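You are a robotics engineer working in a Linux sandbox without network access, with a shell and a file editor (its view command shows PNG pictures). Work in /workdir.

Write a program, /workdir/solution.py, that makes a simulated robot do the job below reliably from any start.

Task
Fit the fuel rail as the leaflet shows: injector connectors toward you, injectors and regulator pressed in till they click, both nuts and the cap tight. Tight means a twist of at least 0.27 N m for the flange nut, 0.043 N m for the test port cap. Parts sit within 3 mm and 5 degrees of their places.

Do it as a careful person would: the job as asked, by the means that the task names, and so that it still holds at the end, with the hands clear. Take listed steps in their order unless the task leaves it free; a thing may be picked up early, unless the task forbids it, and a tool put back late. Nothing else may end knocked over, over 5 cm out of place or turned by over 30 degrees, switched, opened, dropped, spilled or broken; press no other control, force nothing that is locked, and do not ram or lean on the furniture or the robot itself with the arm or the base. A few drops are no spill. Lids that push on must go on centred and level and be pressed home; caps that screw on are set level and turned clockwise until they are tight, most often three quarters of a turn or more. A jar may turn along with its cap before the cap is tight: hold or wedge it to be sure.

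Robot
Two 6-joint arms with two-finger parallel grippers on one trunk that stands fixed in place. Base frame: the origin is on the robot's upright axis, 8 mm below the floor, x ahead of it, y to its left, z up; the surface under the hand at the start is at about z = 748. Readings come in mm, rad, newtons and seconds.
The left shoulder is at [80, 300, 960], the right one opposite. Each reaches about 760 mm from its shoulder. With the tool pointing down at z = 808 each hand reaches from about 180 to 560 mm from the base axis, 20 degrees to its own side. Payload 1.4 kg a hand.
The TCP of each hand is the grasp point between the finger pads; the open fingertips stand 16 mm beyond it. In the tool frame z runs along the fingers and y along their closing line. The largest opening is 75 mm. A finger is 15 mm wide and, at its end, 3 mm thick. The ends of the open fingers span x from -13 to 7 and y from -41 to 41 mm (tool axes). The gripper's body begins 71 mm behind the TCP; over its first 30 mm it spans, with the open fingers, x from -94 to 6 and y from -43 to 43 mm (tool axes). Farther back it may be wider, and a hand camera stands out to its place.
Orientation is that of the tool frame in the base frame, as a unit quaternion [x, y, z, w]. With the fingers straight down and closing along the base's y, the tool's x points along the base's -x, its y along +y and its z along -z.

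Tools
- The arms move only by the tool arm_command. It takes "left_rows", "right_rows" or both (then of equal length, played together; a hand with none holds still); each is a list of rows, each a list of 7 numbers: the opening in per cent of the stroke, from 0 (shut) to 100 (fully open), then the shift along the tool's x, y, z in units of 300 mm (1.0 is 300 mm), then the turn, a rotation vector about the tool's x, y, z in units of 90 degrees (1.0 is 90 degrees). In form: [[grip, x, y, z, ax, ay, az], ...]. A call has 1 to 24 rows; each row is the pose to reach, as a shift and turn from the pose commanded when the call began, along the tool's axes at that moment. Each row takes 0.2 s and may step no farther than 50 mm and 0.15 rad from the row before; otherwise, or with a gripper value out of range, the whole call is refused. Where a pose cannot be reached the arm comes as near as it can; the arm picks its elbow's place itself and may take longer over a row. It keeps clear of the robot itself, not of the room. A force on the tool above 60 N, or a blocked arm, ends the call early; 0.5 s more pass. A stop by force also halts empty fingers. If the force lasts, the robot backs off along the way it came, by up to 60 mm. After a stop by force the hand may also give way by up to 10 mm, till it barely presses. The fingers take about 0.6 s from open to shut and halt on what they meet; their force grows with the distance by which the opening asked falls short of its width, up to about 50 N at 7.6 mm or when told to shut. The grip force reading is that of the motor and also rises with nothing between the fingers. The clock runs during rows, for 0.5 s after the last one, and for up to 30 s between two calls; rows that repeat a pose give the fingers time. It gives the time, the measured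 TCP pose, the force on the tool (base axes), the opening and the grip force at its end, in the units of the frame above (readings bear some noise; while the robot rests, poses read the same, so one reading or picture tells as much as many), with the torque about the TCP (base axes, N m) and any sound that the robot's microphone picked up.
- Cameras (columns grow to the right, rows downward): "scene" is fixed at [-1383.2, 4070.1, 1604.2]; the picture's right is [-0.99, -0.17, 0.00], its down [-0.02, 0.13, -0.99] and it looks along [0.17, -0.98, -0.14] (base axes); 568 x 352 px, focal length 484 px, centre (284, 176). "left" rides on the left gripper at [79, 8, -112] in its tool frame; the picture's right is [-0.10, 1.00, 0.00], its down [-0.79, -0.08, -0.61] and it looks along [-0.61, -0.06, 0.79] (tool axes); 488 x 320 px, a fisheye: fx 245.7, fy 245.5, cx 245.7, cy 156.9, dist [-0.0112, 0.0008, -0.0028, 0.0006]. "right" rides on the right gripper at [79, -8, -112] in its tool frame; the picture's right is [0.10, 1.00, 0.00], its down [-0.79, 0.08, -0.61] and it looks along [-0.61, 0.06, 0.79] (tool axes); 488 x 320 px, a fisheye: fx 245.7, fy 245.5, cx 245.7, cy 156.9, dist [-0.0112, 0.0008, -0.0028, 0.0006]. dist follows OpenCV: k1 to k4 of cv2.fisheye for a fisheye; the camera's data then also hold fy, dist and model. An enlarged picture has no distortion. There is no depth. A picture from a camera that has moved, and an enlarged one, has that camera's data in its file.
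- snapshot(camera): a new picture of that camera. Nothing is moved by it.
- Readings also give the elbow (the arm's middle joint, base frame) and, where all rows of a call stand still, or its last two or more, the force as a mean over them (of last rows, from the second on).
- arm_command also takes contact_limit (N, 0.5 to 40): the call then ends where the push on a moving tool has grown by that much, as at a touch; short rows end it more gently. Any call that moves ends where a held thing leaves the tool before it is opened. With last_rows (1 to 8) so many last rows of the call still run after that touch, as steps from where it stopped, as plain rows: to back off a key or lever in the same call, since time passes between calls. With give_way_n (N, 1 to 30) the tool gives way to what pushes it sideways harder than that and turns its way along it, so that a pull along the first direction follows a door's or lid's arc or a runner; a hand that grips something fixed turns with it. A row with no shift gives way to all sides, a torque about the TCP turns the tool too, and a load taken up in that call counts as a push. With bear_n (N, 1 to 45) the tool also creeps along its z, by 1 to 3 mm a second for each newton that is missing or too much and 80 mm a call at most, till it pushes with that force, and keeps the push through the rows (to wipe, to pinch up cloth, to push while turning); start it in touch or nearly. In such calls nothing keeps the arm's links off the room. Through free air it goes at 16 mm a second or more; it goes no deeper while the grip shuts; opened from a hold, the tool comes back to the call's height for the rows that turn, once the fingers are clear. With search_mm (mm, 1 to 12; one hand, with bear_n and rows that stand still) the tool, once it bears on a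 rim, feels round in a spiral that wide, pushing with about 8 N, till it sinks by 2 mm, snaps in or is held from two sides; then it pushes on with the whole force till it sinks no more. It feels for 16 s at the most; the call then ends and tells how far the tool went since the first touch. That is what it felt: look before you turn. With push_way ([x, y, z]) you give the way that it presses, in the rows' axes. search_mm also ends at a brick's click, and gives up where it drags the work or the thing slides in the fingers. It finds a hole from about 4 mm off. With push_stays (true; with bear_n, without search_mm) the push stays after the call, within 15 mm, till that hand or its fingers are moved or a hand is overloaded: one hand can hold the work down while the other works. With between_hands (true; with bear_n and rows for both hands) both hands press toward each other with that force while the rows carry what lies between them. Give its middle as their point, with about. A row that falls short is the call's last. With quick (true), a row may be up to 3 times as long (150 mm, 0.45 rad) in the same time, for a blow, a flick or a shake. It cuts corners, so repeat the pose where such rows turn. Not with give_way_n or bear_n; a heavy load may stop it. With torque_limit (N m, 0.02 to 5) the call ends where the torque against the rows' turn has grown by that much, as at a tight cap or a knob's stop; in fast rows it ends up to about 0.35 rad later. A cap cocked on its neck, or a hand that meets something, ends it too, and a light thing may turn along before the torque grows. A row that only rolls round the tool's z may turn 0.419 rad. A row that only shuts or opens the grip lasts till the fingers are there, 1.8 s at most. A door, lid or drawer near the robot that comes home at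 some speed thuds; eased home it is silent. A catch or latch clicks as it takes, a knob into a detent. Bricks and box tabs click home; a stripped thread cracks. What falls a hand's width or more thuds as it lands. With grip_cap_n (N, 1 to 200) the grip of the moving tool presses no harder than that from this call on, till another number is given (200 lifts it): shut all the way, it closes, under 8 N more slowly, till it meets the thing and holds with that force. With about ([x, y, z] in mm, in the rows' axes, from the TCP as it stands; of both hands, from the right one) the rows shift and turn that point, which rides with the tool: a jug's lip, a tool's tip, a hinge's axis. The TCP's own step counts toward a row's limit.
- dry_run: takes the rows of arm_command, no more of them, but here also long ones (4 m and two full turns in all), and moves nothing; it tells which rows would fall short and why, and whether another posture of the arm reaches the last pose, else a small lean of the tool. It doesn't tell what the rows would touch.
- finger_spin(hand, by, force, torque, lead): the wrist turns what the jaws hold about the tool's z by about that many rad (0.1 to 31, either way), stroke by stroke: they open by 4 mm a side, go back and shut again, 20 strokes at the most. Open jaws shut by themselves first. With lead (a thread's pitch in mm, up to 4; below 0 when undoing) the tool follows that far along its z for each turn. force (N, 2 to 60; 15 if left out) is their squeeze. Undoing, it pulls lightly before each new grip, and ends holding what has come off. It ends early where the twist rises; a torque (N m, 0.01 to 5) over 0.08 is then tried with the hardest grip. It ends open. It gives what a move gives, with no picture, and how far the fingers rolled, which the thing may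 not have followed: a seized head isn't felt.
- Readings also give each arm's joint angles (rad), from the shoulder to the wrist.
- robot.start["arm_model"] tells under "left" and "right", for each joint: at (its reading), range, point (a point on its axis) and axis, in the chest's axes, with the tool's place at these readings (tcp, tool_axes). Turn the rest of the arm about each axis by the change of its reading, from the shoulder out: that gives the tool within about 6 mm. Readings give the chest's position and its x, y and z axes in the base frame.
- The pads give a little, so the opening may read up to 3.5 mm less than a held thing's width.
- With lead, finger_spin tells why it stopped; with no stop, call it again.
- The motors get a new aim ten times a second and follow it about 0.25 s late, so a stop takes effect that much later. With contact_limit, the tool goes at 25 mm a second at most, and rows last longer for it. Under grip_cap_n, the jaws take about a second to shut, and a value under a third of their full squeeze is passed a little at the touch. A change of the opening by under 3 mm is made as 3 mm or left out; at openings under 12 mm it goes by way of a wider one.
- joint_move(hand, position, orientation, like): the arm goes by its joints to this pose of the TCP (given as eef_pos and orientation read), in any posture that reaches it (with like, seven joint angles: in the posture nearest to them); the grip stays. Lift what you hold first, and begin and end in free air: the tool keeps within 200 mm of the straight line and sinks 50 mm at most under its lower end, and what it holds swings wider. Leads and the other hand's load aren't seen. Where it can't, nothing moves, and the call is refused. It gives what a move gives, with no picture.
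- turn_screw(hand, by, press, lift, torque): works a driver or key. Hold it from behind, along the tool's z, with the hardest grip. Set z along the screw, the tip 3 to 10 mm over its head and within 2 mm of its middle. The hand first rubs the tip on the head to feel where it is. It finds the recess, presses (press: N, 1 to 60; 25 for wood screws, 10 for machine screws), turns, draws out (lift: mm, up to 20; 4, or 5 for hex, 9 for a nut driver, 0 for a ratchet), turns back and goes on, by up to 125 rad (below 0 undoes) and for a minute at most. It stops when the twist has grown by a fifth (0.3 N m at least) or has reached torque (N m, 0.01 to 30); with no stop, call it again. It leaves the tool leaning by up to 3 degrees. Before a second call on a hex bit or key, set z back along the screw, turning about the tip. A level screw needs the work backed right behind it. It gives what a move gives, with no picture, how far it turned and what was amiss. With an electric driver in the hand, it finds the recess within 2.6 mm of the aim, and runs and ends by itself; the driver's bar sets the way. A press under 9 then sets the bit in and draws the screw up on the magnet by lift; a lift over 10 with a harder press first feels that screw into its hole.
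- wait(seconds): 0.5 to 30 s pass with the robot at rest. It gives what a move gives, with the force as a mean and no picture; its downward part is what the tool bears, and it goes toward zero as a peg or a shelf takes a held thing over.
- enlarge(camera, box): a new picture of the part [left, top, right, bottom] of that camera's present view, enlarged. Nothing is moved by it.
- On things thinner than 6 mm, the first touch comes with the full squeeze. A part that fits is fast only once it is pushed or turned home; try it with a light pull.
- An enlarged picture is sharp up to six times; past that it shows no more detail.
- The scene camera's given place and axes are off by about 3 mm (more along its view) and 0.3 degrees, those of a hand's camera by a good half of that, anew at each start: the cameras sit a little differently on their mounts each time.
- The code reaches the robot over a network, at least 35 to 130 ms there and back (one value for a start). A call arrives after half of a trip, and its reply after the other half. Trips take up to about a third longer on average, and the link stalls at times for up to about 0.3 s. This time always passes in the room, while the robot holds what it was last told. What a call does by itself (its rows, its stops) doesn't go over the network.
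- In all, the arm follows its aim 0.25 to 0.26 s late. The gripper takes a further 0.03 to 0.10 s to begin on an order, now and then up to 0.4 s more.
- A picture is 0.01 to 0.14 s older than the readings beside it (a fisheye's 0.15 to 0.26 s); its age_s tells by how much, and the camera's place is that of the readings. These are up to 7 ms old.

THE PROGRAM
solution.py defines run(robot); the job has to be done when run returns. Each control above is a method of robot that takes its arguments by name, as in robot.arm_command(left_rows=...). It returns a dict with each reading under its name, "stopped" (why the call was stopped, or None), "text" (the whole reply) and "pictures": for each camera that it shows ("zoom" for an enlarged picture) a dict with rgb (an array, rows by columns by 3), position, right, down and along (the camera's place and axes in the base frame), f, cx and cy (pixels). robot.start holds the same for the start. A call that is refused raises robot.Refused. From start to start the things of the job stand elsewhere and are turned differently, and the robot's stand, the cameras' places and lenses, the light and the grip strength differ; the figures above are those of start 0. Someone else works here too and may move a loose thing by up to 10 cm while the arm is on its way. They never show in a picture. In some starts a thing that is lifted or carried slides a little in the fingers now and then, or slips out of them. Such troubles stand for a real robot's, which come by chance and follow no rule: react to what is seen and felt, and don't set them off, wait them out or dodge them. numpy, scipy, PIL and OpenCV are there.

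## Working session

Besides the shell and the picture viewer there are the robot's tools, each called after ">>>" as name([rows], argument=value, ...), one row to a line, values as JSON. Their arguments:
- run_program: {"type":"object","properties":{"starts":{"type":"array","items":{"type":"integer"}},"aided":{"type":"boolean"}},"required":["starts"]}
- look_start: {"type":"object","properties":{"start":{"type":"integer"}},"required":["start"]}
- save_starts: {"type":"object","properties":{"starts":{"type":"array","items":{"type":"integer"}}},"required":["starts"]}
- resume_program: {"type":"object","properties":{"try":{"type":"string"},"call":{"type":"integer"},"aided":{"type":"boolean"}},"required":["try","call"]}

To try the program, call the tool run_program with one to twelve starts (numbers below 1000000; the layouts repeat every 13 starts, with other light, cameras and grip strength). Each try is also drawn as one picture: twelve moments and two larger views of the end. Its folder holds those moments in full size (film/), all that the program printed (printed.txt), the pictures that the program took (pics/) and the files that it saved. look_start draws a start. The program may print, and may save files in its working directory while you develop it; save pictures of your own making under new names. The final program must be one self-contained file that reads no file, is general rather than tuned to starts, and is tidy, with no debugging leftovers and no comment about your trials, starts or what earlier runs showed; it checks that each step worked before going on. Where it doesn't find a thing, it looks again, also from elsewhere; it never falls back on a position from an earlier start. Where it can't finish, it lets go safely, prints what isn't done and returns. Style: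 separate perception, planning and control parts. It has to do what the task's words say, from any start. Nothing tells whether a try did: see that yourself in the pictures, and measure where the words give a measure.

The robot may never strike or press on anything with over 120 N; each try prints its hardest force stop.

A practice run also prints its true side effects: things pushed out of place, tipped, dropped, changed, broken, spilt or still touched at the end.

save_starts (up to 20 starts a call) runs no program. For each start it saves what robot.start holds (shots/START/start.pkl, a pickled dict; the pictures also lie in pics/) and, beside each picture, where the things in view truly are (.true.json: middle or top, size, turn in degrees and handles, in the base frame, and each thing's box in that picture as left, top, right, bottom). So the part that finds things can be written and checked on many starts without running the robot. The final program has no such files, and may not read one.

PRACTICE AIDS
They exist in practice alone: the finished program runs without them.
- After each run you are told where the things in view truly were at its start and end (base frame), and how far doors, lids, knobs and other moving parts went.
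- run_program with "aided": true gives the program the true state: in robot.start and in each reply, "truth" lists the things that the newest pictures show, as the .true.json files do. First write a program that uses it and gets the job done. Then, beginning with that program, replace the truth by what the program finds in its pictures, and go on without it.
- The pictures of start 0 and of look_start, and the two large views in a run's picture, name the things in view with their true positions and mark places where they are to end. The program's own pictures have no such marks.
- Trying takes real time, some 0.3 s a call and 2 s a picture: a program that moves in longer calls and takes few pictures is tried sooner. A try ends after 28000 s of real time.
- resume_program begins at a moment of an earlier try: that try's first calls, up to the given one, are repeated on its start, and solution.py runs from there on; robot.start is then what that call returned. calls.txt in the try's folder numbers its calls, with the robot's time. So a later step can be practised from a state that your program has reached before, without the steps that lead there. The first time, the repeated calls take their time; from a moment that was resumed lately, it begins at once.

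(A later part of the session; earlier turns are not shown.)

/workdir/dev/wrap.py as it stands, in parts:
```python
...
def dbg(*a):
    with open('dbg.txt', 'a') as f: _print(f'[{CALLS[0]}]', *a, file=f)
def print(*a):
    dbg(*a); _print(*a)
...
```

>>> run_program(starts=[110,111,112,113,114,115,116,117])

```text
start 110: the program ran to its end; ended at 1431 s after 534 calls; force stops 0; side effects: none; picture: runs/060_start110/film.png
truly, at the start (base frame, mm): injector seal middle [431.0, 266.0, 778.0], turned -93.0 degrees; injector seal middle [488.0, 263.0, 778.0], turned -93.0 degrees; injector seal middle [545.0, 259.0, 778.0], turned -93.0 degrees; fuel rail middle [352.0, -77.0, 769.0], turned -94.0 degrees; rail spacer middle [445.0, -305.0, 778.0], turned -100.0 degrees; rail spacer middle [502.0, -315.0, 778.0], turned -100.0 degrees; green injector middle [455.0, 39.0, 758.0], turned -151.0 degrees; green injector middle [507.0, 123.0, 764.0], turned 84.0 degrees; green injector middle [523.0, 340.0, 757.0], turned 73.0 degrees; flange nut middle [435.0, -365.0, 770.0], turned -100.0 degrees; flange nut middle [491.0, -375.0, 770.0], turned -100.0 degrees; pressure regulator middle [658.0, -184.0, 766.0], turned -15.0 degrees; test port cap middle [552.0, -385.0, 774.0], turned -100.0 degrees; injector block middle [514.0, 228.0, 760.0], turned -93.0 degrees; rail parts block middle [524.0, -350.0, 761.0], turned -100.0 degrees
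truly, at the end (base frame, mm): injector seal middle [408.0, -74.0, 752.0], turned 70.0 degrees; injector seal middle [375.0, -291.0, 752.0], turned -156.0 degrees; injector seal middle [396.0, -229.0, 752.0], turned -44.0 degrees; injector seal middle [522.0, -27.0, 818.0], turned -69.0 degrees; fuel rail middle [352.0, -77.0, 769.0], turned -94.0 degrees; rail spacer middle [445.0, -305.0, 778.0], turned -100.0 degrees; rail spacer middle [502.0, -315.0, 778.0], turned -100.0 degrees; green injector middle [669.0, 183.0, 757.0], turned 88.0 degrees; green injector middle [455.0, 39.0, 758.0], turned -151.0 degrees; green injector middle [507.0, 123.0, 764.0], turned 84.0 degrees; green injector middle [523.0, 340.0, 757.0], turned 73.0 degrees; flange nut middle [435.0, -365.0, 770.0], turned -100.0 degrees; flange nut middle [491.0, -375.0, 770.0], turned -100.0 degrees; pressure regulator middle [664.0, 120.0, 766.0], turned 41.0 degrees; test port cap middle [552.0, -385.0, 774.0], turned -100.0 degrees; nut driver middle [465.0, -513.0, 817.0], turned -129.0 degrees
UNDONE ['4 seal', '4 injector', '2 spacer', '1 rail', '2 nut', '1 cap', '1 regulator']

start 111: the program ran to its end; ended at 3035 s after 1359 calls; force stops 0; side effects: none; picture: runs/060_start111/film.png
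truly, at the start (base frame, mm): injector seal middle [378.0, 291.0, 772.0], turned -85.0 degrees; injector seal middle [437.0, 296.0, 772.0], turned -85.0 degrees; injector seal middle [496.0, 302.0, 772.0], turned -85.0 degrees; injector seal middle [555.0, 307.0, 772.0], turned -85.0 degrees; fuel rail middle [414.0, -12.0, 763.0], turned -80.0 degrees; rail spacer middle [407.0, -294.0, 772.0], turned -82.0 degrees; rail spacer middle [466.0, -285.0, 772.0], turned -82.0 degrees; green injector middle [520.0, 185.0, 750.0], turned 93.0 degrees; green injector middle [658.0, 180.0, 750.0], turned -106.0 degrees; green injector middle [490.0, 362.0, 750.0], turned -149.0 degrees; green injector middle [381.0, 385.0, 750.0], turned 116.0 degrees; flange nut middle [416.0, -356.0, 764.0], turned -82.0 degrees; flange nut middle [475.0, -348.0, 764.0], turned -82.0 degrees; pressure regulator middle [720.0, -107.0, 758.0], turned 61.0 degrees; test port cap middle [538.0, -339.0, 768.0], turned -82.0 degrees; injector block middle [469.0, 264.0, 754.0], turned -85.0 degrees
truly, at the end (base frame, mm): injector seal middle [519.0, 104.0, 810.0], turned 170.0 degrees; injector seal middle [543.0, -147.0, 810.0], turned -102.0 degrees; injector seal middle [535.0, -63.0, 810.0], turned -84.0 degrees; injector seal middle [527.0, 21.0, 810.0], turned -70.0 degrees; fuel rail middle [551.0, -9.0, 880.0], turned -85.0 degrees; green injector middle [534.0, -147.0, 834.0], turned -87.0 degrees; green injector middle [519.0, 20.0, 834.0], turned -83.0 degrees; green injector middle [526.0, -64.0, 834.0], turned -85.0 degrees; green injector middle [511.0, 103.0, 834.0], turned -83.0 degrees; flange nut middle [580.0, -101.0, 879.0], turned -102.0 degrees; flange nut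 middle [565.0, 66.0, 879.0], turned -86.0 degrees; pressure regulator middle [544.0, -169.0, 916.0], turned -16.0 degrees; test port cap middle [518.0, 125.0, 902.0], turned -120.0 degrees; nut driver middle [547.0, -472.0, 812.0], turned -87.0 degrees; rail parts block middle [499.0, -312.0, 754.0], turned -82.0 degrees; injector block middle [469.0, 264.0, 754.0], turned -85.0 degrees
UNDONE []

start 112: the program ran to its end; ended at 2721 s after 1188 calls; force stops 0; side effects: none; picture: runs/060_start112/film.png
truly, at the start (base frame, mm): injector seal middle [392.0, 172.0, 771.0], turned -92.0 degrees; injector seal middle [449.0, 171.0, 771.0], turned -92.0 degrees; injector seal middle [506.0, 169.0, 771.0], turned -92.0 degrees; injector seal middle [563.0, 168.0, 771.0], turned -92.0 degrees; fuel rail middle [374.0, -123.0, 762.0], turned -100.0 degrees; rail spacer middle [349.0, -365.0, 771.0], turned -93.0 degrees; rail spacer middle [406.0, -368.0, 771.0], turned -93.0 degrees; green injector middle [604.0, 46.0, 751.0], turned 56.0 degrees; green injector middle [436.0, 258.0, 750.0], turned 165.0 degrees; green injector middle [638.0, 228.0, 750.0], turned 111.0 degrees; flange nut middle [346.0, -426.0, 763.0], turned -93.0 degrees; flange nut middle [403.0, -428.0, 763.0], turned -93.0 degrees; pressure regulator middle [467.0, -374.0, 774.0], turned -93.0 degrees; test port cap middle [465.0, -431.0, 767.0], turned -93.0 degrees; rail parts block middle [433.0, -399.0, 754.0], turned -93.0 degrees; injector block middle [476.0, 137.0, 753.0], turned -92.0 degrees
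truly, at the end (base frame, mm): injector seal middle [503.0, -275.0, 808.0], turned -121.0 degrees; injector seal middle [504.0, -194.0, 808.0], turned -138.0 degrees; injector seal middle [506.0, -114.0, 808.0], turned -124.0 degrees; injector seal middle [508.0, -33.0, 808.0], turned -121.0 degrees; fuel rail middle [525.0, -144.0, 875.0], turned -92.0 degrees; rail spacer middle [547.0, -75.0, 854.0], turned -106.0 degrees; green injector middle [496.0, -195.0, 831.0], turned -90.0 degrees; green injector middle [494.0, -275.0, 831.0], turned -90.0 degrees; green injector middle [501.0, -33.0, 831.0], turned -92.0 degrees; green injector middle [499.0, -113.0, 831.0], turned -96.0 degrees; flange nut middle [543.0, -236.0, 874.0], turned 80.0 degrees; flange nut middle [547.0, -75.0, 874.0], turned 101.0 degrees; pressure regulator middle [501.0, -296.0, 909.0], turned -94.0 degrees; test port cap middle [509.0, -11.0, 896.0], turned -20.0 degrees; rail parts block middle [433.0, -399.0, 754.0], turned -93.0 degrees; nut driver middle [593.0, -582.0, 810.0], turned -79.0 degrees
UNDONE []

start 113: the program ran to its end; ended at 2705 s after 1166 calls; force stops 0; side effects: none; picture: runs/060_start113/film.png
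truly, at the start (base frame, mm): injector seal middle [334.0, 389.0, 765.0], turned -104.0 degrees; injector seal middle [389.0, 375.0, 765.0], turned -104.0 degrees; injector seal middle [444.0, 362.0, 765.0], turned -104.0 degrees; injector seal middle [498.0, 348.0, 765.0], turned -104.0 degrees; fuel rail middle [358.0, 47.0, 757.0], turned -83.0 degrees; rail spacer middle [445.0, -245.0, 766.0], turned -84.0 degrees; rail spacer middle [501.0, -240.0, 766.0], turned -84.0 degrees; green injector middle [292.0, 456.0, 744.0], turned -172.0 degrees; green injector middle [610.0, 213.0, 744.0], turned -21.0 degrees; green injector middle [482.0, 238.0, 745.0], turned 85.0 degrees; green injector middle [354.0, 499.0, 744.0], turned 123.0 degrees; flange nut middle [451.0, -305.0, 758.0], turned -84.0 degrees; flange nut middle [507.0, -300.0, 758.0], turned -84.0 degrees; pressure regulator middle [569.0, -184.0, 752.0], turned -62.0 degrees; test port cap middle [568.0, -293.0, 761.0], turned -84.0 degrees; injector block middle [408.0, 336.0, 748.0], turned -104.0 degrees
truly, at the end (base frame, mm): injector seal middle [463.0, 152.0, 802.0], turned 140.0 degrees; injector seal middle [470.0, 73.0, 802.0], turned 170.0 degrees; injector seal middle [486.0, -87.0, 802.0], turned -144.0 degrees; injector seal middle [478.0, -7.0, 802.0], turned -129.0 degrees; fuel rail middle [493.0, 45.0, 868.0], turned -85.0 degrees; rail spacer middle [506.0, 116.0, 848.0], turned -25.0 degrees; rail spacer middle [522.0, -43.0, 848.0], turned -55.0 degrees; green injector middle [455.0, 152.0, 825.0], turned -86.0 degrees; green injector middle [470.0, -8.0, 825.0], turned -84.0 degrees; green injector middle [478.0, -87.0, 825.0], turned -84.0 degrees; green injector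 middle [463.0, 72.0, 825.0], turned -87.0 degrees; flange nut middle [506.0, 116.0, 867.0], turned -152.0 degrees; flange nut middle [521.0, -43.0, 867.0], turned -149.0 degrees; pressure regulator middle [487.0, -108.0, 903.0], turned 66.0 degrees; test port cap middle [461.0, 174.0, 889.0], turned -102.0 degrees; nut driver middle [464.0, -421.0, 804.0], turned -109.0 degrees
UNDONE []

start 114: the program ran to its end; ended at 2497 s after 1139 calls; force stops 0; side effects: none; picture: runs/060_start114/film.png
truly, at the start (base frame, mm): injector seal middle [372.0, 353.0, 765.0], turned -92.0 degrees; injector seal middle [436.0, 351.0, 765.0], turned -92.0 degrees; injector seal middle [500.0, 350.0, 765.0], turned -92.0 degrees; injector seal middle [564.0, 348.0, 765.0], turned -92.0 degrees; fuel rail middle [378.0, -20.0, 756.0], turned -89.0 degrees; rail spacer middle [372.0, -288.0, 766.0], turned -85.0 degrees; rail spacer middle [436.0, -282.0, 766.0], turned -85.0 degrees; green injector middle [430.0, 68.0, 748.0], turned -174.0 degrees; green injector middle [289.0, 254.0, 742.0], turned 153.0 degrees; green injector middle [456.0, 201.0, 743.0], turned -30.0 degrees; flange nut middle [379.0, -356.0, 757.0], turned -85.0 degrees; flange nut middle [442.0, -350.0, 757.0], turned -85.0 degrees; pressure regulator middle [444.0, -74.0, 759.0], turned 90.0 degrees; test port cap middle [512.0, -344.0, 761.0], turned -85.0 degrees; injector block middle [467.0, 313.0, 745.0], turned -92.0 degrees; rail parts block middle [471.0, -313.0, 746.0], turned -85.0 degrees
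truly, at the end (base frame, mm): injector seal middle [505.0, -164.0, 807.0], turned -74.0 degrees; injector seal middle [499.0, 108.0, 807.0], turned -118.0 degrees; injector seal middle [503.0, -74.0, 807.0], turned -43.0 degrees; injector seal middle [502.0, 17.0, 807.0], turned -104.0 degrees; fuel rail middle [524.0, -16.0, 882.0], turned -89.0 degrees; rail spacer middle [549.0, -119.0, 859.0], turned 166.0 degrees; rail spacer middle [544.0, 64.0, 859.0], turned -103.0 degrees; green injector middle [490.0, 107.0, 833.0], turned -87.0 degrees; green injector middle [492.0, 17.0, 833.0], turned -86.0 degrees; green injector middle [497.0, -165.0, 833.0], turned -88.0 degrees; green injector middle [494.0, -74.0, 833.0], turned -86.0 degrees; flange nut middle [549.0, -118.0, 881.0], turned 38.0 degrees; flange nut middle [545.0, 64.0, 881.0], turned 24.0 degrees; pressure regulator middle [506.0, -189.0, 921.0], turned -62.0 degrees; test port cap middle [498.0, 132.0, 906.0], turned -100.0 degrees; nut driver middle [526.0, -487.0, 809.0], turned -92.0 degrees
UNDONE []

start 115: the program ran to its end; ended at 2574 s after 1211 calls; force stops 0; side effects: none; picture: runs/060_start115/film.png
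truly, at the start (base frame, mm): injector seal middle [364.0, 364.0, 773.0], turned -89.0 degrees; injector seal middle [422.0, 365.0, 773.0], turned -89.0 degrees; injector seal middle [480.0, 366.0, 773.0], turned -89.0 degrees; injector seal middle [539.0, 368.0, 773.0], turned -89.0 degrees; fuel rail middle [409.0, 11.0, 764.0], turned -73.0 degrees; rail spacer middle [444.0, -248.0, 774.0], turned -92.0 degrees; rail spacer middle [502.0, -251.0, 774.0], turned -92.0 degrees; green injector middle [473.0, 253.0, 752.0], turned 62.0 degrees; green injector middle [636.0, 365.0, 752.0], turned -137.0 degrees; flange nut middle [441.0, -310.0, 765.0], turned -92.0 degrees; flange nut middle [499.0, -313.0, 765.0], turned -92.0 degrees; pressure regulator middle [596.0, -147.0, 768.0], turned 142.0 degrees; test port cap middle [562.0, -315.0, 769.0], turned -92.0 degrees; injector block middle [452.0, 332.0, 755.0], turned -89.0 degrees; rail parts block middle [530.0, -283.0, 756.0], turned -92.0 degrees
truly, at the end (base frame, mm): injector seal middle [522.0, 137.0, 811.0], turned -177.0 degrees; injector seal middle [538.0, -111.0, 811.0], turned -103.0 degrees; injector seal middle [527.0, 55.0, 811.0], turned -116.0 degrees; injector seal middle [533.0, -28.0, 811.0], turned -116.0 degrees; fuel rail middle [550.0, 25.0, 879.0], turned -86.0 degrees; rail spacer middle [565.0, 98.0, 858.0], turned -28.0 degrees; rail spacer middle [576.0, -67.0, 858.0], turned -13.0 degrees; green injector middle [514.0, 137.0, 835.0], turned -88.0 degrees; green injector middle [519.0, 54.0, 835.0], turned -84.0 degrees; green injector middle [530.0, -111.0, 835.0], turned -87.0 degrees; green injector middle [525.0, -28.0, 835.0], turned -88.0 degrees; flange nut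 middle [565.0, 98.0, 878.0], turned -124.0 degrees; flange nut middle [576.0, -66.0, 878.0], turned 105.0 degrees; pressure regulator middle [540.0, -132.0, 915.0], turned -42.0 degrees; test port cap middle [521.0, 158.0, 901.0], turned 116.0 degrees; injector block middle [452.0, 332.0, 755.0], turned -89.0 degrees
UNDONE []

start 116: the program ran to its end; ended at 2560 s after 1152 calls; force stops 0; side effects: none; picture: runs/060_start116/film.png
truly, at the start (base frame, mm): injector seal middle [374.0, 297.0, 768.0], turned -85.0 degrees; injector seal middle [436.0, 303.0, 768.0], turned -85.0 degrees; injector seal middle [499.0, 309.0, 768.0], turned -85.0 degrees; injector seal middle [561.0, 314.0, 768.0], turned -85.0 degrees; fuel rail middle [405.0, -17.0, 759.0], turned -85.0 degrees; rail spacer middle [424.0, -285.0, 769.0], turned -85.0 degrees; rail spacer middle [487.0, -279.0, 769.0], turned -85.0 degrees; green injector middle [320.0, 29.0, 745.0], turned 160.0 degrees; green injector middle [624.0, 378.0, 745.0], turned -112.0 degrees; green injector middle [504.0, 369.0, 745.0], turned -91.0 degrees; green injector middle [422.0, 402.0, 745.0], turned -23.0 degrees; flange nut middle [430.0, -352.0, 760.0], turned -85.0 degrees; flange nut middle [493.0, -346.0, 760.0], turned -85.0 degrees; pressure regulator middle [599.0, -193.0, 762.0], turned -109.0 degrees; test port cap middle [561.0, -340.0, 764.0], turned -85.0 degrees; nut driver middle [520.0, -462.0, 811.0], turned -105.0 degrees
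truly, at the end (base frame, mm): injector seal middle [519.0, 117.0, 809.0], turned 170.0 degrees; injector seal middle [542.0, -150.0, 809.0], turned -112.0 degrees; injector seal middle [534.0, -61.0, 809.0], turned -100.0 degrees; injector seal middle [527.0, 28.0, 809.0], turned -85.0 degrees; fuel rail middle [551.0, -4.0, 883.0], turned -85.0 degrees; green injector middle [510.0, 115.0, 834.0], turned -84.0 degrees; green injector middle [518.0, 27.0, 834.0], turned -83.0 degrees; green injector middle [526.0, -62.0, 834.0], turned -84.0 degrees; green injector middle [534.0, -150.0, 834.0], turned -84.0 degrees; flange nut middle [566.0, 76.0, 882.0], turned -164.0 degrees; flange nut middle [582.0, -101.0, 882.0], turned -168.0 degrees; pressure regulator middle [545.0, -174.0, 921.0], turned 157.0 degrees; test port cap middle [517.0, 139.0, 906.0], turned 44.0 degrees; nut driver middle [520.0, -462.0, 811.0], turned -105.0 degrees; nut driver stand middle [520.0, -462.0, 752.0], turned -105.0 degrees; injector block middle [471.0, 269.0, 749.0], turned -85.0 degrees
UNDONE []

start 117: the program ran to its end; ended at 3216 s after 1410 calls; force stops 0; side effects: none; picture: runs/060_start117/film.png
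truly, at the start (base frame, mm): injector seal middle [384.0, 270.0, 783.0], turned -88.0 degrees; injector seal middle [448.0, 273.0, 783.0], turned -88.0 degrees; injector seal middle [512.0, 275.0, 783.0], turned -88.0 degrees; injector seal middle [576.0, 277.0, 783.0], turned -88.0 degrees; fuel rail middle [411.0, -49.0, 773.0], turned -85.0 degrees; rail spacer middle [414.0, -302.0, 783.0], turned -87.0 degrees; rail spacer middle [478.0, -300.0, 783.0], turned -87.0 degrees; green injector middle [504.0, 384.0, 759.0], turned 44.0 degrees; green injector middle [662.0, 381.0, 759.0], turned 114.0 degrees; green injector middle [683.0, 212.0, 759.0], turned -63.0 degrees; flange nut middle [417.0, -371.0, 774.0], turned -87.0 degrees; flange nut middle [481.0, -368.0, 774.0], turned -87.0 degrees; pressure regulator middle [384.0, -466.0, 768.0], turned 94.0 degrees; test port cap middle [550.0, -365.0, 778.0], turned -87.0 degrees; injector block middle [482.0, 236.0, 763.0], turned -88.0 degrees; rail parts block middle [511.0, -332.0, 763.0], turned -87.0 degrees
truly, at the end (base frame, mm): injector seal middle [530.0, -188.0, 824.0], turned -75.0 degrees; injector seal middle [520.0, 84.0, 824.0], turned 152.0 degrees; injector seal middle [526.0, -97.0, 824.0], turned -103.0 degrees; injector seal middle [523.0, -7.0, 824.0], turned -116.0 degrees; fuel rail middle [548.0, -40.0, 900.0], turned -88.0 degrees; rail spacer middle [574.0, -141.0, 876.0], turned -114.0 degrees; rail spacer middle [567.0, 41.0, 876.0], turned -72.0 degrees; green injector middle [521.0, -189.0, 850.0], turned -89.0 degrees; green injector middle [518.0, -98.0, 850.0], turned -88.0 degrees; green injector middle [511.0, 83.0, 850.0], turned -86.0 degrees; green injector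 middle [514.0, -7.0, 850.0], turned -88.0 degrees; flange nut middle [573.0, -141.0, 899.0], turned 150.0 degrees; flange nut middle [566.0, 40.0, 899.0], turned 154.0 degrees; pressure regulator middle [532.0, -213.0, 939.0], turned 156.0 degrees; test port cap middle [520.0, 107.0, 923.0], turned 148.0 degrees; nut driver middle [556.0, -497.0, 826.0], turned -66.0 degrees
UNDONE []
```

```bash
cd /workdir; cat dev/sb.sh dev/d.sh; bash dev/sb.sh 060
```

```text
# sb.sh RUN : setbacks and checkpoints
for d in runs/$1_*; do echo "== ${d##*start}: $(grep -E "SETBACK|CHECKPOINT|CRASH|Error" $d/dbg.txt | sed -E 's/^\[([0-9]+)\] CHECKPOINT [0-9]+ ([a-z]{3}).*/<\2 \1>/; s/^\[([0-9]+)\] SETBACK (the )?/\1:/; s/ is not / !/; s/there is no way to bring the (.*) to its place/noway \1/; s/in the hand as it was taken/inhand/; s/ arm was stopped: / stop /; s/ the / /g' | cut -c1-42 | tr '\n' ';')"; done
# d.sh RUN_START from to : compact log
awk -v a=$2 -v b=$3 '{c=substr($1,2)+0} c>=a&&c<=b' runs/$1/dbg.txt | grep -v "^\[[0-9]*\] TEXT stopped" | sed -E 's/ +/ /g; s/\[ /[/g; s/ \]/]/g; s/m 0\./m ./; s/([0-9]\.[0-9])[0-9]+([] ])/\1\2/g; s/true-believed/tb/' | cut -c1-${W:-150}
== 110: <sur 130>;140:fingers meet something beside regulato;152:regulator !between fingers ;166:fingers meet something beside regulato;<lai 372>;404:right arm cannot reach there ;426:left stop stopped in row 1 (left hand);438:noway seal ;458:noway seal ;473:noway seal ;489:noway seal ;509:noway seal ;527:seal !between fingers ;<sea 533>;
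== 111: <sur 135>;145:fingers meet something beside injector;150:noway regulator ;285:driver does not go in ;332:injector !inhand ;<lai 339>;358:left stop stopped in row 19 (left hand;<sea 491>;<inj 725>;<spa 777>;<rai 811>;<nut 1202>;<cap 1318>;<reg 1354>;
== 112: <sur 125>;125:noway injector ;<lai 222>;<sea 390>;<inj 662>;<spa 710>;<rai 742>;<nut 1058>;<cap 1152>;<reg 1184>;
== 113: <sur 133>;<lai 166>;<sea 307>;<inj 553>;<spa 607>;<rai 647>;<nut 1025>;<cap 1129>;<reg 1161>;
== 114: <sur 140>;<lai 141>;<sea 284>;<inj 508>;<spa 562>;<rai 597>;<nut 965>;967:cap !where it was ;<cap 1100>;<reg 1134>;
== 115: <sur 130>;<lai 131>;<sea 281>;289:fingers meet something beside injector;<inj 580>;<spa 629>;<rai 661>;<nut 1059>;<cap 1158>;<reg 1207>;
== 116: <sur 136>;<lai 137>;187:left stop stopped in row 5 (left hand);<sea 277>;334:injector !where it was ;379:left stop out of reach ;426:injector is no longer between fingers ;<inj 551>;<spa 600>;<rai 640>;<nut 1015>;<cap 1114>;<reg 1148>;
== 117: <sur 135>;135:noway injector ;375:driver does not go in ;<lai 396>;<sea 565>;631:left arm cannot reach there ;676:injector !where it was ;<inj 836>;<spa 884>;<rai 917>;<nut 1282>;<cap 1376>;<reg 1406>;
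```

View /workdir/runs/060_start110/film.png

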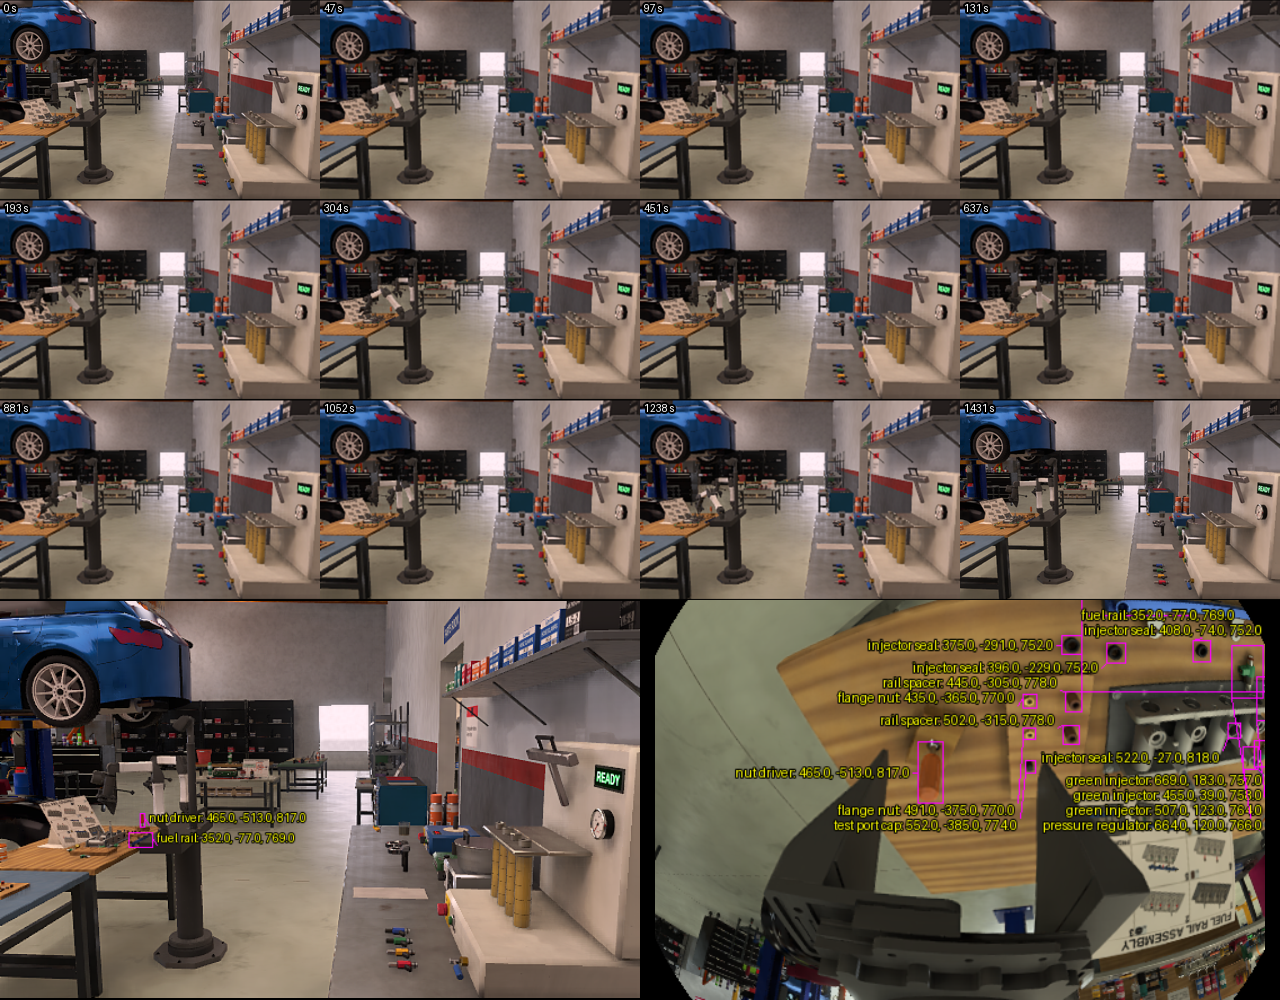

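```bash
cd /workdir && bash dev/d.sh 060_start110 130 534 | grep -vE "^\[[0-9]+\] (see|nose|room|wider)" | cut -c1-140 | head -150
```

```text
[130] CHECKPOINT 130 surveyed cpu 76
[130] FETCH regulator [167.1 -122.7 21.1]
[130] plan regulator 3.5 Rw40@2,25(25/14>29/0)
[140] SETBACK the fingers meet something beside the regulator 
[145] FETCH regulator [159.9 -122.6 21.1]
[145] snatch right 2.2 w34 25.0
[145] plan regulator 1.4 Rw34@2,38(26/18>37/0)
[151] at grip [-0.2 -0.8 -0.4] [-10.8 -2. 0.8]
[152] gripped 0.0 30.3 [1.5 -0.4 -1.2] [-3.0 -0.6 1.3]
[152] SETBACK the regulator is not between the fingers 
[157] FETCH regulator [183.5 -133.8 21.1]
[157] snatch right 2.9 w34 10.0
[157] plan regulator 1.3 Rw34@2,37(34/24>14/0)
[166] SETBACK the fingers meet something beside the regulator 
[171] plan driver 1.1 R(25/0>25/0)
[176] at grip [0.0 0.1 -0.1] [-0.8 -0.3 1.5]
[177] gripped 23.6 23.7 [-0.3 0.5 -0.4] [-3.1 1.4 1.3]
[185] sight [-2.0 0.9 5.3] None
[186] way [-14.1 14.1 0.] 15.8 5.0 5.0
[186] shove [179.1 -134.0 21.1] [-14.1 14.1 0.] 5.0 [-17.4 26.8 0.] None
[195] patch [615. -200. 772.8] 14 14 14
[199] patch [615. -200. 772.8] 14 14 14
[199] round [0.2 0.1 0.1 0.1 0.0 0.0 0.0 0.0 0.0]
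[201] inspect regulator [654.0 -147.0 759.8] right merit 0.8 match 0.8 shown 1.0 382
[204] inspect regulator [654.0 -147.3 761.1] right merit 0.7 match 0.7 shown 1.0 724
[208] way [46.8 265.9 0.] 12.6 5.2 4.7
[208] shove [158.3 -85.8 19.3] [46.8 265.9 0.] 5.2 [6.0 64.7 0.] None
[215] patch [640. -125. 767.5] 12 12 12
[218] patch [640. -125. 767.5] 12 12 12
[218] round [0.2 0.1 0.1 0.1 0.0 0.0 0.0 0.0 0.0]
[220] inspect regulator [653.7 -87.9 757.4] right merit 0.7 match 0.7 shown 1.0 421
[223] inspect regulator [653.6 -94.3 762.4] right merit 0.7 match 0.7 shown 1.0 810
[227] way [41.6 236.3 0.] 13.0 5.1 4.2
[227] shove [155.0 -25.6 19.8] [41.6 236.3 0.] 5.1 [10.3 64.1 0.] None
[236] patch [640. -75. 767.5] 11 11 11
[238] patch [640. -75. 767.5] 11 11 11
[238] round [0.2 0.1 0.1 0.1 0.1 0.1 0.1 0.0 0.0]
[240] inspect regulator [661.1 -29.8 762.9] right merit 0.7 match 0.7 shown 1.0 409
[244] inspect regulator [659.4 -28.2 762.5] right merit 0.7 match 0.7 shown 1.0 797
[248] way [38.8 144.8 0.] 12.6 4.9 4.7
[248] shove [151.5 50.2 19.8] [38.8 144.8 0.] 4.9 [11.7 63.9 0.] None
[256] patch [665. -25. 767.5] 11 11 11
[259] patch [665. -25. 767.5] 11 11 11
[259] round [0.3 0.1 0.1 0.1 0.0 0.0 0.0 0.0 0.0]
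[261] inspect regulator [675.3 30.1 764.2] right merit 0.7 match 0.7 shown 1.0 411
[264] round [0.1]
[264] inspect regulator [673.6 29.8 763.6] right merit 0.5 match 0.5 shown 1.0 831
[266] inspect regulator [673.6 29.8 763.6] right merit 0.6 match 0.6 shown 1.0 1231
[270] way [34.2 93.9 0.] 14.8 4.9 4.9
[270] shove [157.1 120.6 19.8] [34.2 93.9 0.] 4.9 [19.3 62.0 0.] None
[278] patch [665. 50. 767.5] 13 13 13
[281] patch [665. 50. 767.5] 13 13 13
[281] round [0.2 0.1 0.0 0.0 0.0 0.0 0.0 0.0 0.]
[283] inspect regulator [666.1 89.0 762.7] right merit 0.7 match 0.7 shown 1.0 403
[287] round [0.1]
[287] inspect regulator [668.1 95.0 768.3] right merit 0.4 match 0.4 shown 1.0 763
[289] round [0.0]
[289] inspect regulator [668.1 95.0 768.3] right merit 0.3 match 0.3 shown 0.9 932
[291] round [0.0]
[291] inspect regulator [668.1 95.0 768.3] right merit 0.3 match 0.3 shown 0.9 1490
[293] round [0.0]
[293] inspect regulator [651.4 118.0 773.3] right merit 0.2 match 0.2 shown 1.0 367
[296] round [0.0]
[296] inspect regulator [651.4 118.0 773.3] right merit 0.1 match 0.1 shown 1.0 821
[300] round [0.1]
[300] inspect regulator [732.3 69.5 774.1] right merit 0.8 match 0.8 shown 1.0 436
[303] inspect regulator [715.2 50.2 767.3] right merit 0.8 match 0.8 shown 1.0 825
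[307] way [-8.6 49.2 0.] 15.4 4.9 4.9
[307] shove [210.4 143.6 19.3] [-8.6 49.2 0.] 4.9 [-17.4 59.4 0.] None
[314] patch [690. 50. 767.5] 13 13 13
[317] patch [690. 50. 767.5] 13 13 13
[317] round [0.1 0.1 0.1 0.1 0.0 0.0 0.0 0.0 0.0]
[319] inspect regulator [667.4 74.6 763.7] right merit 0.8 match 0.8 shown 1.0 351
[322] round [0.1]
[322] inspect regulator [666.7 76.9 767.8] right merit 0.5 match 0.5 shown 1.0 753
[325] inspect regulator [666.7 76.9 767.8] right merit 0.6 match 0.6 shown 1.0 1141
[327] inspect regulator [667.9 83.1 765.6] right merit 0.6 match 0.6 shown 0.9 1503
[331] inspect regulator [666.5 82.8 769.1] right merit 0.7 match 0.7 shown 1.0 401
[334] inspect regulator [666.6 84.6 769.4] right merit 0.7 match 0.7 shown 1.0 790
[335] way [12.9 48.3 0.] 13.9 4.3 5.1
[335] shove [154.8 175.2 19.8] [12.9 48.3 0.] 4.3 [11.8 60.8 0.] None
[342] patch [640. 100. 772.8] 11 11 11
[345] patch [640. 100. 772.8] 11 11 11
[345] round [0.2 0.1 0.1 0.1 0.1 0.0 0.0 0.0 0.0]
[347] inspect regulator [663.6 124.1 766.5] right merit 0.7 match 0.7 shown 1.0 390
[350] inspect regulator [662.3 126.0 766.9] right merit 0.7 match 0.7 shown 1.0 780
[353] plan driver 1.0 R(29/0>26/0)
[360] at 6 [1.0 -0.1 5.7] [-0.0 -0.3 0.1] [-2.9 0.7 -0.3]
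[362] sight [4.6 0.1 1.7] None
[363] at 4 [2.6 -0.0 3.6] [-0.0 -0.5 -0.3] [5.3 -3. -2.5]
[364] at -3.5 [0.8 0.1 -5.7] [0.0 0.0 0.0] [-4.9 3.6 -1.6]
[365] at -7.0 [0.3 0.6 -7.8] [0.0 -0.0 0.0] [1. -0.1 -0.4]
[366] lowered [-1.6 1.5 0.4] [-2.2 -0.7 10.]
[372] CHECKPOINT 372 laid cpu 291
[372] plan seal 1.6 L(29/0>29/0)
[378] at grip [-0.0 -0.0 -0.5] [0.6 -0.2 2.4]
[379] gripped 17.5 21.1 [-0.3 0.0 -0.5] [3.4 -0.4 1.7]
[386] at 6 [-0.2 0.0 5.6] [-0.0 0.0 -0.0] [-0.1 0.8 2.4]
[388] ranged m .50 n 78 [-0.6 1.4 0.9]
[388] sight [0.5 0.7 5.4] None
[389] at -3.5 [-0.6 0.6 -2.6] [0.0 0.1 0.1] [4.8 -1.4 8.2]
[394] released [-2.5 0.3 1.5] [14.8 -8.3] None
[395] RESULT 2.7 mm 17.0 deg None
[395] snatch right 2.9 w24 0.0
[395] plan seal 1.1 R(18/0>35/0)
[403] at grip [0.2 0.7 0.7] [0. 0.2 1.7]
[404] gripped 19.4 21.1 [-0.5 -0.3 -0.4] [-1.4 -1.0 0.4]
[404] SETBACK the right arm cannot reach there 
[404] plan seal 1.1 R(18/0>35/0)
[409] at 6 [0.4 -0.3 6.4] [0.0 -0.0 -0.0] [-4.5 -3.7 0.3]
[411] ranged m .36 n 87 [-0.2 -0.2 0.1]
[411] sight [1.1 0.0 7.8] None
[412] at -3.5 [1.2 -0.1 -2.8] [0.1 -0.3 -0.1] [1.1 -0.4 1.9]
[417] released [-2.6 -1.2 1.9] [16.7 13.2] None
[418] RESULT 4.0 mm 22.1 deg None
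[418] snatch left 3.0 w24 0.0
[418] snatch right -57.2 w24 34.0
[418] plan seal inf snatch-only
[424] at grip [-0.5 0.3 -0.5] [-4.2 0.8 1.4]
[425] gripped 19.8 21.1 [1.1 -0.0 0.6] [5.6 -0.3 0.8]
[426] SETBACK the left arm was stopped: stopped in row 1 (left hand): the held thing left the tool; the commanded pose is now the measured o
[430] snatch left 3.0 w24 0.0
[430] snatch right -18.3 w24 34.0
[430] plan seal inf snatch-only
[435] at grip [0.6 0.0 -0.0] [0.7 0.9 2.1]
[436] gripped 19.4 21.1 [-0.5 0.0 -0.3] [2.0 0.6 0.0]
[438] plan seal inf 
[438] SETBACK there is no way to bring the seal to its place 
[447] snatch left 3.0 w24 0.0
[447] snatch right 2.7 w24 10.0
[447] plan seal inf snatch-only
[455] at grip [-0.1 0.0 -0.1] [-4.1 0.7 0.3]
[456] gripped 17.5 21.1 [-0.5 -0.0 -0.3] [0.8 -0.1 1.2]
[458] plan seal inf 
[458] SETBACK there is no way to bring the seal to its place 
[465] snatch left 3.0 w24 0.0
[465] snatch right 3.0 w24 0.0
[465] plan seal inf snatch-only
[470] at grip [0.8 -0.0 -0.1] [0.2 -1.9 1.7]
[471] gripped 19.4 21.1 [0.3 0.1 0.4] [-1.0 0.4 0.1]
[473] plan seal inf 
[473] SETBACK there is no way to bring the seal to its place 
[481] snatch left 3.0 w24 0.0
[481] snatch right 3.0 w24 3.0
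[481] plan seal inf snatch-only
[486] at grip [-0.6 0.1 0.4] [-5.6 1.2 1.3]
[487] gripped 19.0 21.1 [-0.1 0.1 -0.9] [-5.9 1.7 0.5]
[489] plan seal inf 
[489] SETBACK there is no way to bring the seal to its place 
[497] snatch right 3.0 w24 0.0
```

```bash
cd /workdir && bash dev/d.sh 060_start110 372 419 | cut -c1-140; cat dev/ms.py; python3 dev/ms.py 060_start110 4 0.6 387,388,394,395,410,411,417,418
```

```text
[372] CHECKPOINT 372 laid cpu 291
[372] plan seal 1.6 L(29/0>29/0)
[375] see seal m .86 n 302 [2.1 0.7 -3.7] [0.0 0.0 -0.]
[375] room 3.8 0.6 [-2.1 -0.7 3.7]
[377] see seal m .84 n 348 [-0.2 -1.2 0.5] [-0. 0.0 0.0]
[378] at grip [-0.0 -0.0 -0.5] [0.6 -0.2 2.4]
[379] gripped 17.5 21.1 [-0.3 0.0 -0.5] [3.4 -0.4 1.7]
[381] wider 0.5 0.55
[381] see held seal m .54 n 263 [0.4 0.8 0.8] [0.0 -0.0 -0.]
[383] see manifold m .79 n 902 [0.5 -1.9 -0.8] [-0.2 -0.0 0.0]
[385] see manifold m .82 n 491 [1.1 0.5 -0.7] [0.2 0. 0.0]
[386] at 6 [-0.2 0.0 5.6] [-0.0 0.0 -0.0] [-0.1 0.8 2.4]
[387] see manifold m .73 n 496 [-0.6 -0.5 0.1] [-0.0 0.0 -0.1]
[388] see manifold m .78 n 1394 [-0.1 -0.0 -0.0] [0.3 0.0 0.0]
[388] wider 0.5 0.55
[388] see held seal m .53 n 256 [0.1 0.1 -0.1] [-0.0 -0.1 -0.]
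[388] ranged m .50 n 78 [-0.6 1.4 0.9]
[388] sight [0.5 0.7 5.4] None
[389] at -3.5 [-0.6 0.6 -2.6] [0.0 0.1 0.1] [4.8 -1.4 8.2]
[394] see manifold m .74 n 480 [0.5 0.2 1.1] [-0.3 -0.2 -0.1]
[394] wider 0.4 0.80
[394] see seal m .80 n 300 [-2.1 0.6 -0.2] [8.6 14.8 -0.0]
[394] released [-2.5 0.3 1.5] [14.8 -8.3] None
[395] see manifold m .68 n 589 [-0.1 0.1 0.4] [-0.1 -0.1 -0.1]
[395] wider 0.3 0.80
[395] see seal m .80 n 294 [-2.4 0.2 1.1] [8.2 14.9 0.]
[395] RESULT 2.7 mm 17.0 deg None
[395] snatch right 2.9 w24 0.0
[395] plan seal 1.1 R(18/0>35/0)
[399] see seal m .81 n 326 [8.3 3.4 3.6] [0.3 -0.2 -0.3]
[400] wider 0.6 0.84
[400] see manifold m .84 n 1247 [7.8 2.5 3.7] [-0.0 -0.4 0.0]
[400] room 4.1 0.0 [-7.8 -2.5 -2.5]
[402] see seal m .81 n 333 [1.9 1.8 0.9] [0.0 -0.1 -0.1]
[403] at grip [0.2 0.7 0.7] [0. 0.2 1.7]
[404] gripped 19.4 21.1 [-0.5 -0.3 -0.4] [-1.4 -1.0 0.4]
[404] SETBACK the right arm cannot reach there 
[404] plan seal 1.1 R(18/0>35/0)
[406] see manifold m .84 n 909 [1.9 1.2 1.1] [0.3 0. -0.0]
[408] see manifold m .76 n 609 [0.1 -1.4 -1.4] [-0.2 0.1 -0.1]
[409] at 6 [0.4 -0.3 6.4] [0.0 -0.0 -0.0] [-4.5 -3.7 0.3]
[410] see manifold m .74 n 430 [-0.5 -0.5 -1.4] [0.1 0.0 0.1]
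[411] see manifold m .77 n 1397 [-0.4 0.0 -0.0] [-0.3 0.2 -0.1]
[411] wider 0.4 0.44
[411] see held seal m .44 n 263 [0.2 -0.2 0.0] [0.0 0.0 0.]
[411] ranged m .36 n 87 [-0.2 -0.2 0.1]
[411] sight [1.1 0.0 7.8] None
[412] at -3.5 [1.2 -0.1 -2.8] [0.1 -0.3 -0.1] [1.1 -0.4 1.9]
[417] see manifold m .74 n 482 [0.2 0.6 0.7] [0.0 -0.0 0.0]
[417] wider 0.3 0.83
[417] see seal m .83 n 263 [-4.2 -2.1 2.1] [-13.5 17.5 -0.1]
[417] released [-2.6 -1.2 1.9] [16.7 13.2] None
[418] see manifold m .74 n 599 [0.0 -0.1 0.0] [0.3 -0.1 0.2]
[418] wider 0.3 0.84
[418] see seal m .84 n 261 [-2.9 -1.2 2.3] [-13.7 17.2 -0.0]
[418] RESULT 4.0 mm 22.1 deg None
[418] snatch left 3.0 w24 0.0
[418] snatch right -57.2 w24 34.0
[418] plan seal inf snatch-only
"""ms.py RUN cols scale [from to] : overlays of measure notes"""
exec(open('/workdir/dev/vt.py').read())
R=Run(sys.argv[1]); lo,hi=(int(sys.argv[4]),int(sys.argv[5])) if len(sys.argv)>5 else (0,10**9)
sel=[int(x) for x in sys.argv[4].split(',')] if len(sys.argv)==5 else None
ims=[];lab=[];sc=float(sys.argv[3])
for e in R.log:
    c=e['call']
    if e['name'] in('snapshot','enlarge') and lo<=c<=hi and (sel is None or c in sel):
        im=cv2.resize(R.rgb(c),None,fx=sc,fy=sc,interpolation=cv2.INTER_AREA)
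        im=(255*(im/255.)**float(os.environ.get('G',.7))).astype(np.uint8); L=str(c)
        for n in R.tagged('measure'):
            if n['picture'].call==c and not os.environ.get('RAW'):
                L+=' %s %.2f'%(n['fit'].kind[:4],n['match'])
                for u,v in EdgeTrace(n['picture'],n['fit'],n['others'],7/sc).pixels: cv2.circle(im,(int(((u+.5)*sc-.5)*16),int(((v+.5)*sc-.5)*16)),12,(255,0,0) if n['fit'].kind!='manifold' else (0,80,255),-1,cv2.LINE_AA,4)
        ims.append(im); lab.append(L)
sheet(ims,int(sys.argv[2]),1,lab,flip=True)
```

View /workdir/pics/a.png

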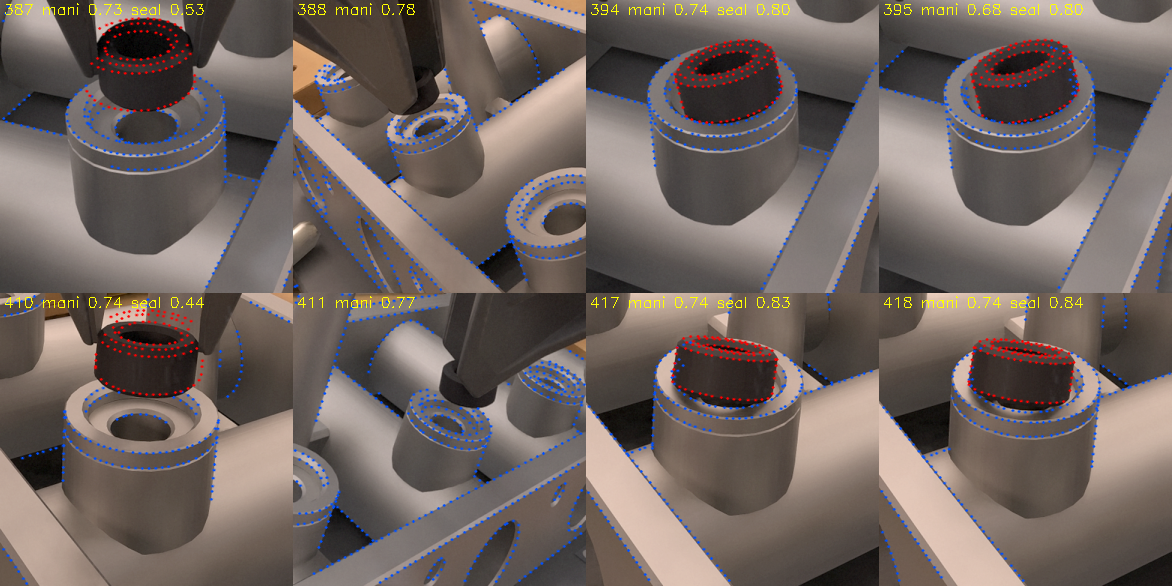

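```bash
cd /workdir && cat > /tmp/s.py <<'EOF'
import glob,re,numpy as np
rows=[]
for f in sorted(glob.glob('/workdir/runs/0[56]*/dbg.txt')):
    if int(f.split('/')[-2][:3])<55: continue
    g=None;kind=None;s=None;at=None
    for l in open(f):
        m=re.search(r'plan (\w+)',l)
        if m: kind=m[1]
        num=lambda t:[float(x) for x in re.findall(r'-?\d+\.\d*',t)]
        if 'gripped' in l: g=num(l.split('gripped')[1])[:2]
        if ' at -3.5' in l: at=num(l.split('at -3.5')[1])[:3]
        if 'ranged' in l: rg=num(l.split('ranged')[1])
        if 'released' in l:
            v=num(l.split('released')[1])[:5]; rows.append((f.split('/')[-2],l.split()[0],g[1]-g[0],np.hypot(*v[:2]),np.hypot(*v[3:5]),v[0],at,rg))
A=np.array([r[2:6] for r in rows]); print(len(A))
for lo,hi in((0,1.3),(1.3,1.8),(1.8,2.3),(2.3,3),(3,9)):
    k=(A[:,0]>=lo)&(A[:,0]<hi); print(lo,hi,k.sum(),'tilt>8: %d  >16: %d'%((A[k,2]>8).sum(),(A[k,2]>16).sum()))
for r in rows:
    if r[4]>9: print(r[0],r[1],np.round(r[2:6],1),r[6],r[7])
EOF
python3 /tmp/s.py; grep -n "class Berth" -A22 src/*.py | cut -d- -f3-
```

```text
180
0 1.3 26 tilt>8: 3  >16: 0
1.3 1.8 66 tilt>8: 3  >16: 1
1.8 2.3 48 tilt>8: 4  >16: 1
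2.3 3 21 tilt>8: 1  >16: 0
3 9 19 tilt>8: 4  >16: 1
055_start71 [259] [ 3.   2.  14.2 -1.8] [-1.66, -1.05, -2.75] [0.49, -0.33, 0.9, 0.61]
055_start71 [362] [3.  2.3 9.5 2.2] [0.43, 0.49, -2.79] [0.39, -0.88, 1.2, 0.3]
056_start80 [221] [ 1.2  2.8 11.5 -1.4] [-1.4, -1.42, -0.98] [0.67, -0.31, 0.31, -0.17]
056_start82 [334] [ 1.4  1.1 10.9 -1.1] [-0.96, 0.63, -3.09] [0.74, -1.65, 1.16, 0.93]
056_start83 [442] [ 2.8  0.4  9.9 -0.2] [-0.1, 0.47, -1.73] [0.45, -0.95, 1.03, 0.99]
058_start88 [161] [ 2.   1.5 11.1 -1.3] [-2.01, 1.5, -2.38] [0.78, -1.14, 1.52, 1.1]
058_start98 [258] [ 1.7  1.1 10.4 -0.4] [-0.61, 1.33, -1.95] [0.63, -0.94, 0.25, 0.68]
059_start87 [333] [ 1.9  2.7 17.1 -2.1] [-1.36, 0.43, -2.76] [0.38, -1.06, 1.18, 1.78]
059_start89 [185] [ 1.8  1.1  9.  -0.9] [-1.94, 0.7, -1.16] [0.83, -0.74, 1.06, 0.89]
060_start110 [394] [ 3.6  2.6 17.  -2.6] [-0.61, 0.6, -2.61] [0.5, -0.62, 1.48, 0.92]
060_start110 [417] [ 1.7  3.  21.4 -2.7] [1.24, -0.13, -2.89] [0.36, -0.21, -0.22, 0.11]
src/h_grasping.py:228:class Berth:
    """A pose at which a part may be set down, at a fee; it goes by depth into or onto its host."""

    def __init__(self, frame, fee=0.0, host=None, depth=0.0):
        self.frame, self.fee, self.host, self.depth = frame, fee, host, depth

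    @property
    def mouth(self):
        return place_of(self.frame) + self.depth * Z

    def holds(self, part):
        """Whether the part is in this berth, however far it is turned or pushed home."""
        offset = part.place - place_of(self.frame)
        return self.depth > 0 and length(offset[:2]) < 5 and -5 < offset[2] < self.depth and axis_of(part.frame)[2] > 0.94


def stations(world, part, seat):
    """Berths at which a part may be put down to be taken up anew."""
    scale, yaws = world.scale, pose(axes=rot(2, np.arange(12) * np.pi / 6))

    def lying(rests, fee):
        return [Berth(pose(spot) @ yaw @ pose(scale * place_of(rest), axes_of(rest)), fee)
                for spot in flat_spots(world, part, 34) for rest in rests for yaw in yaws]
```

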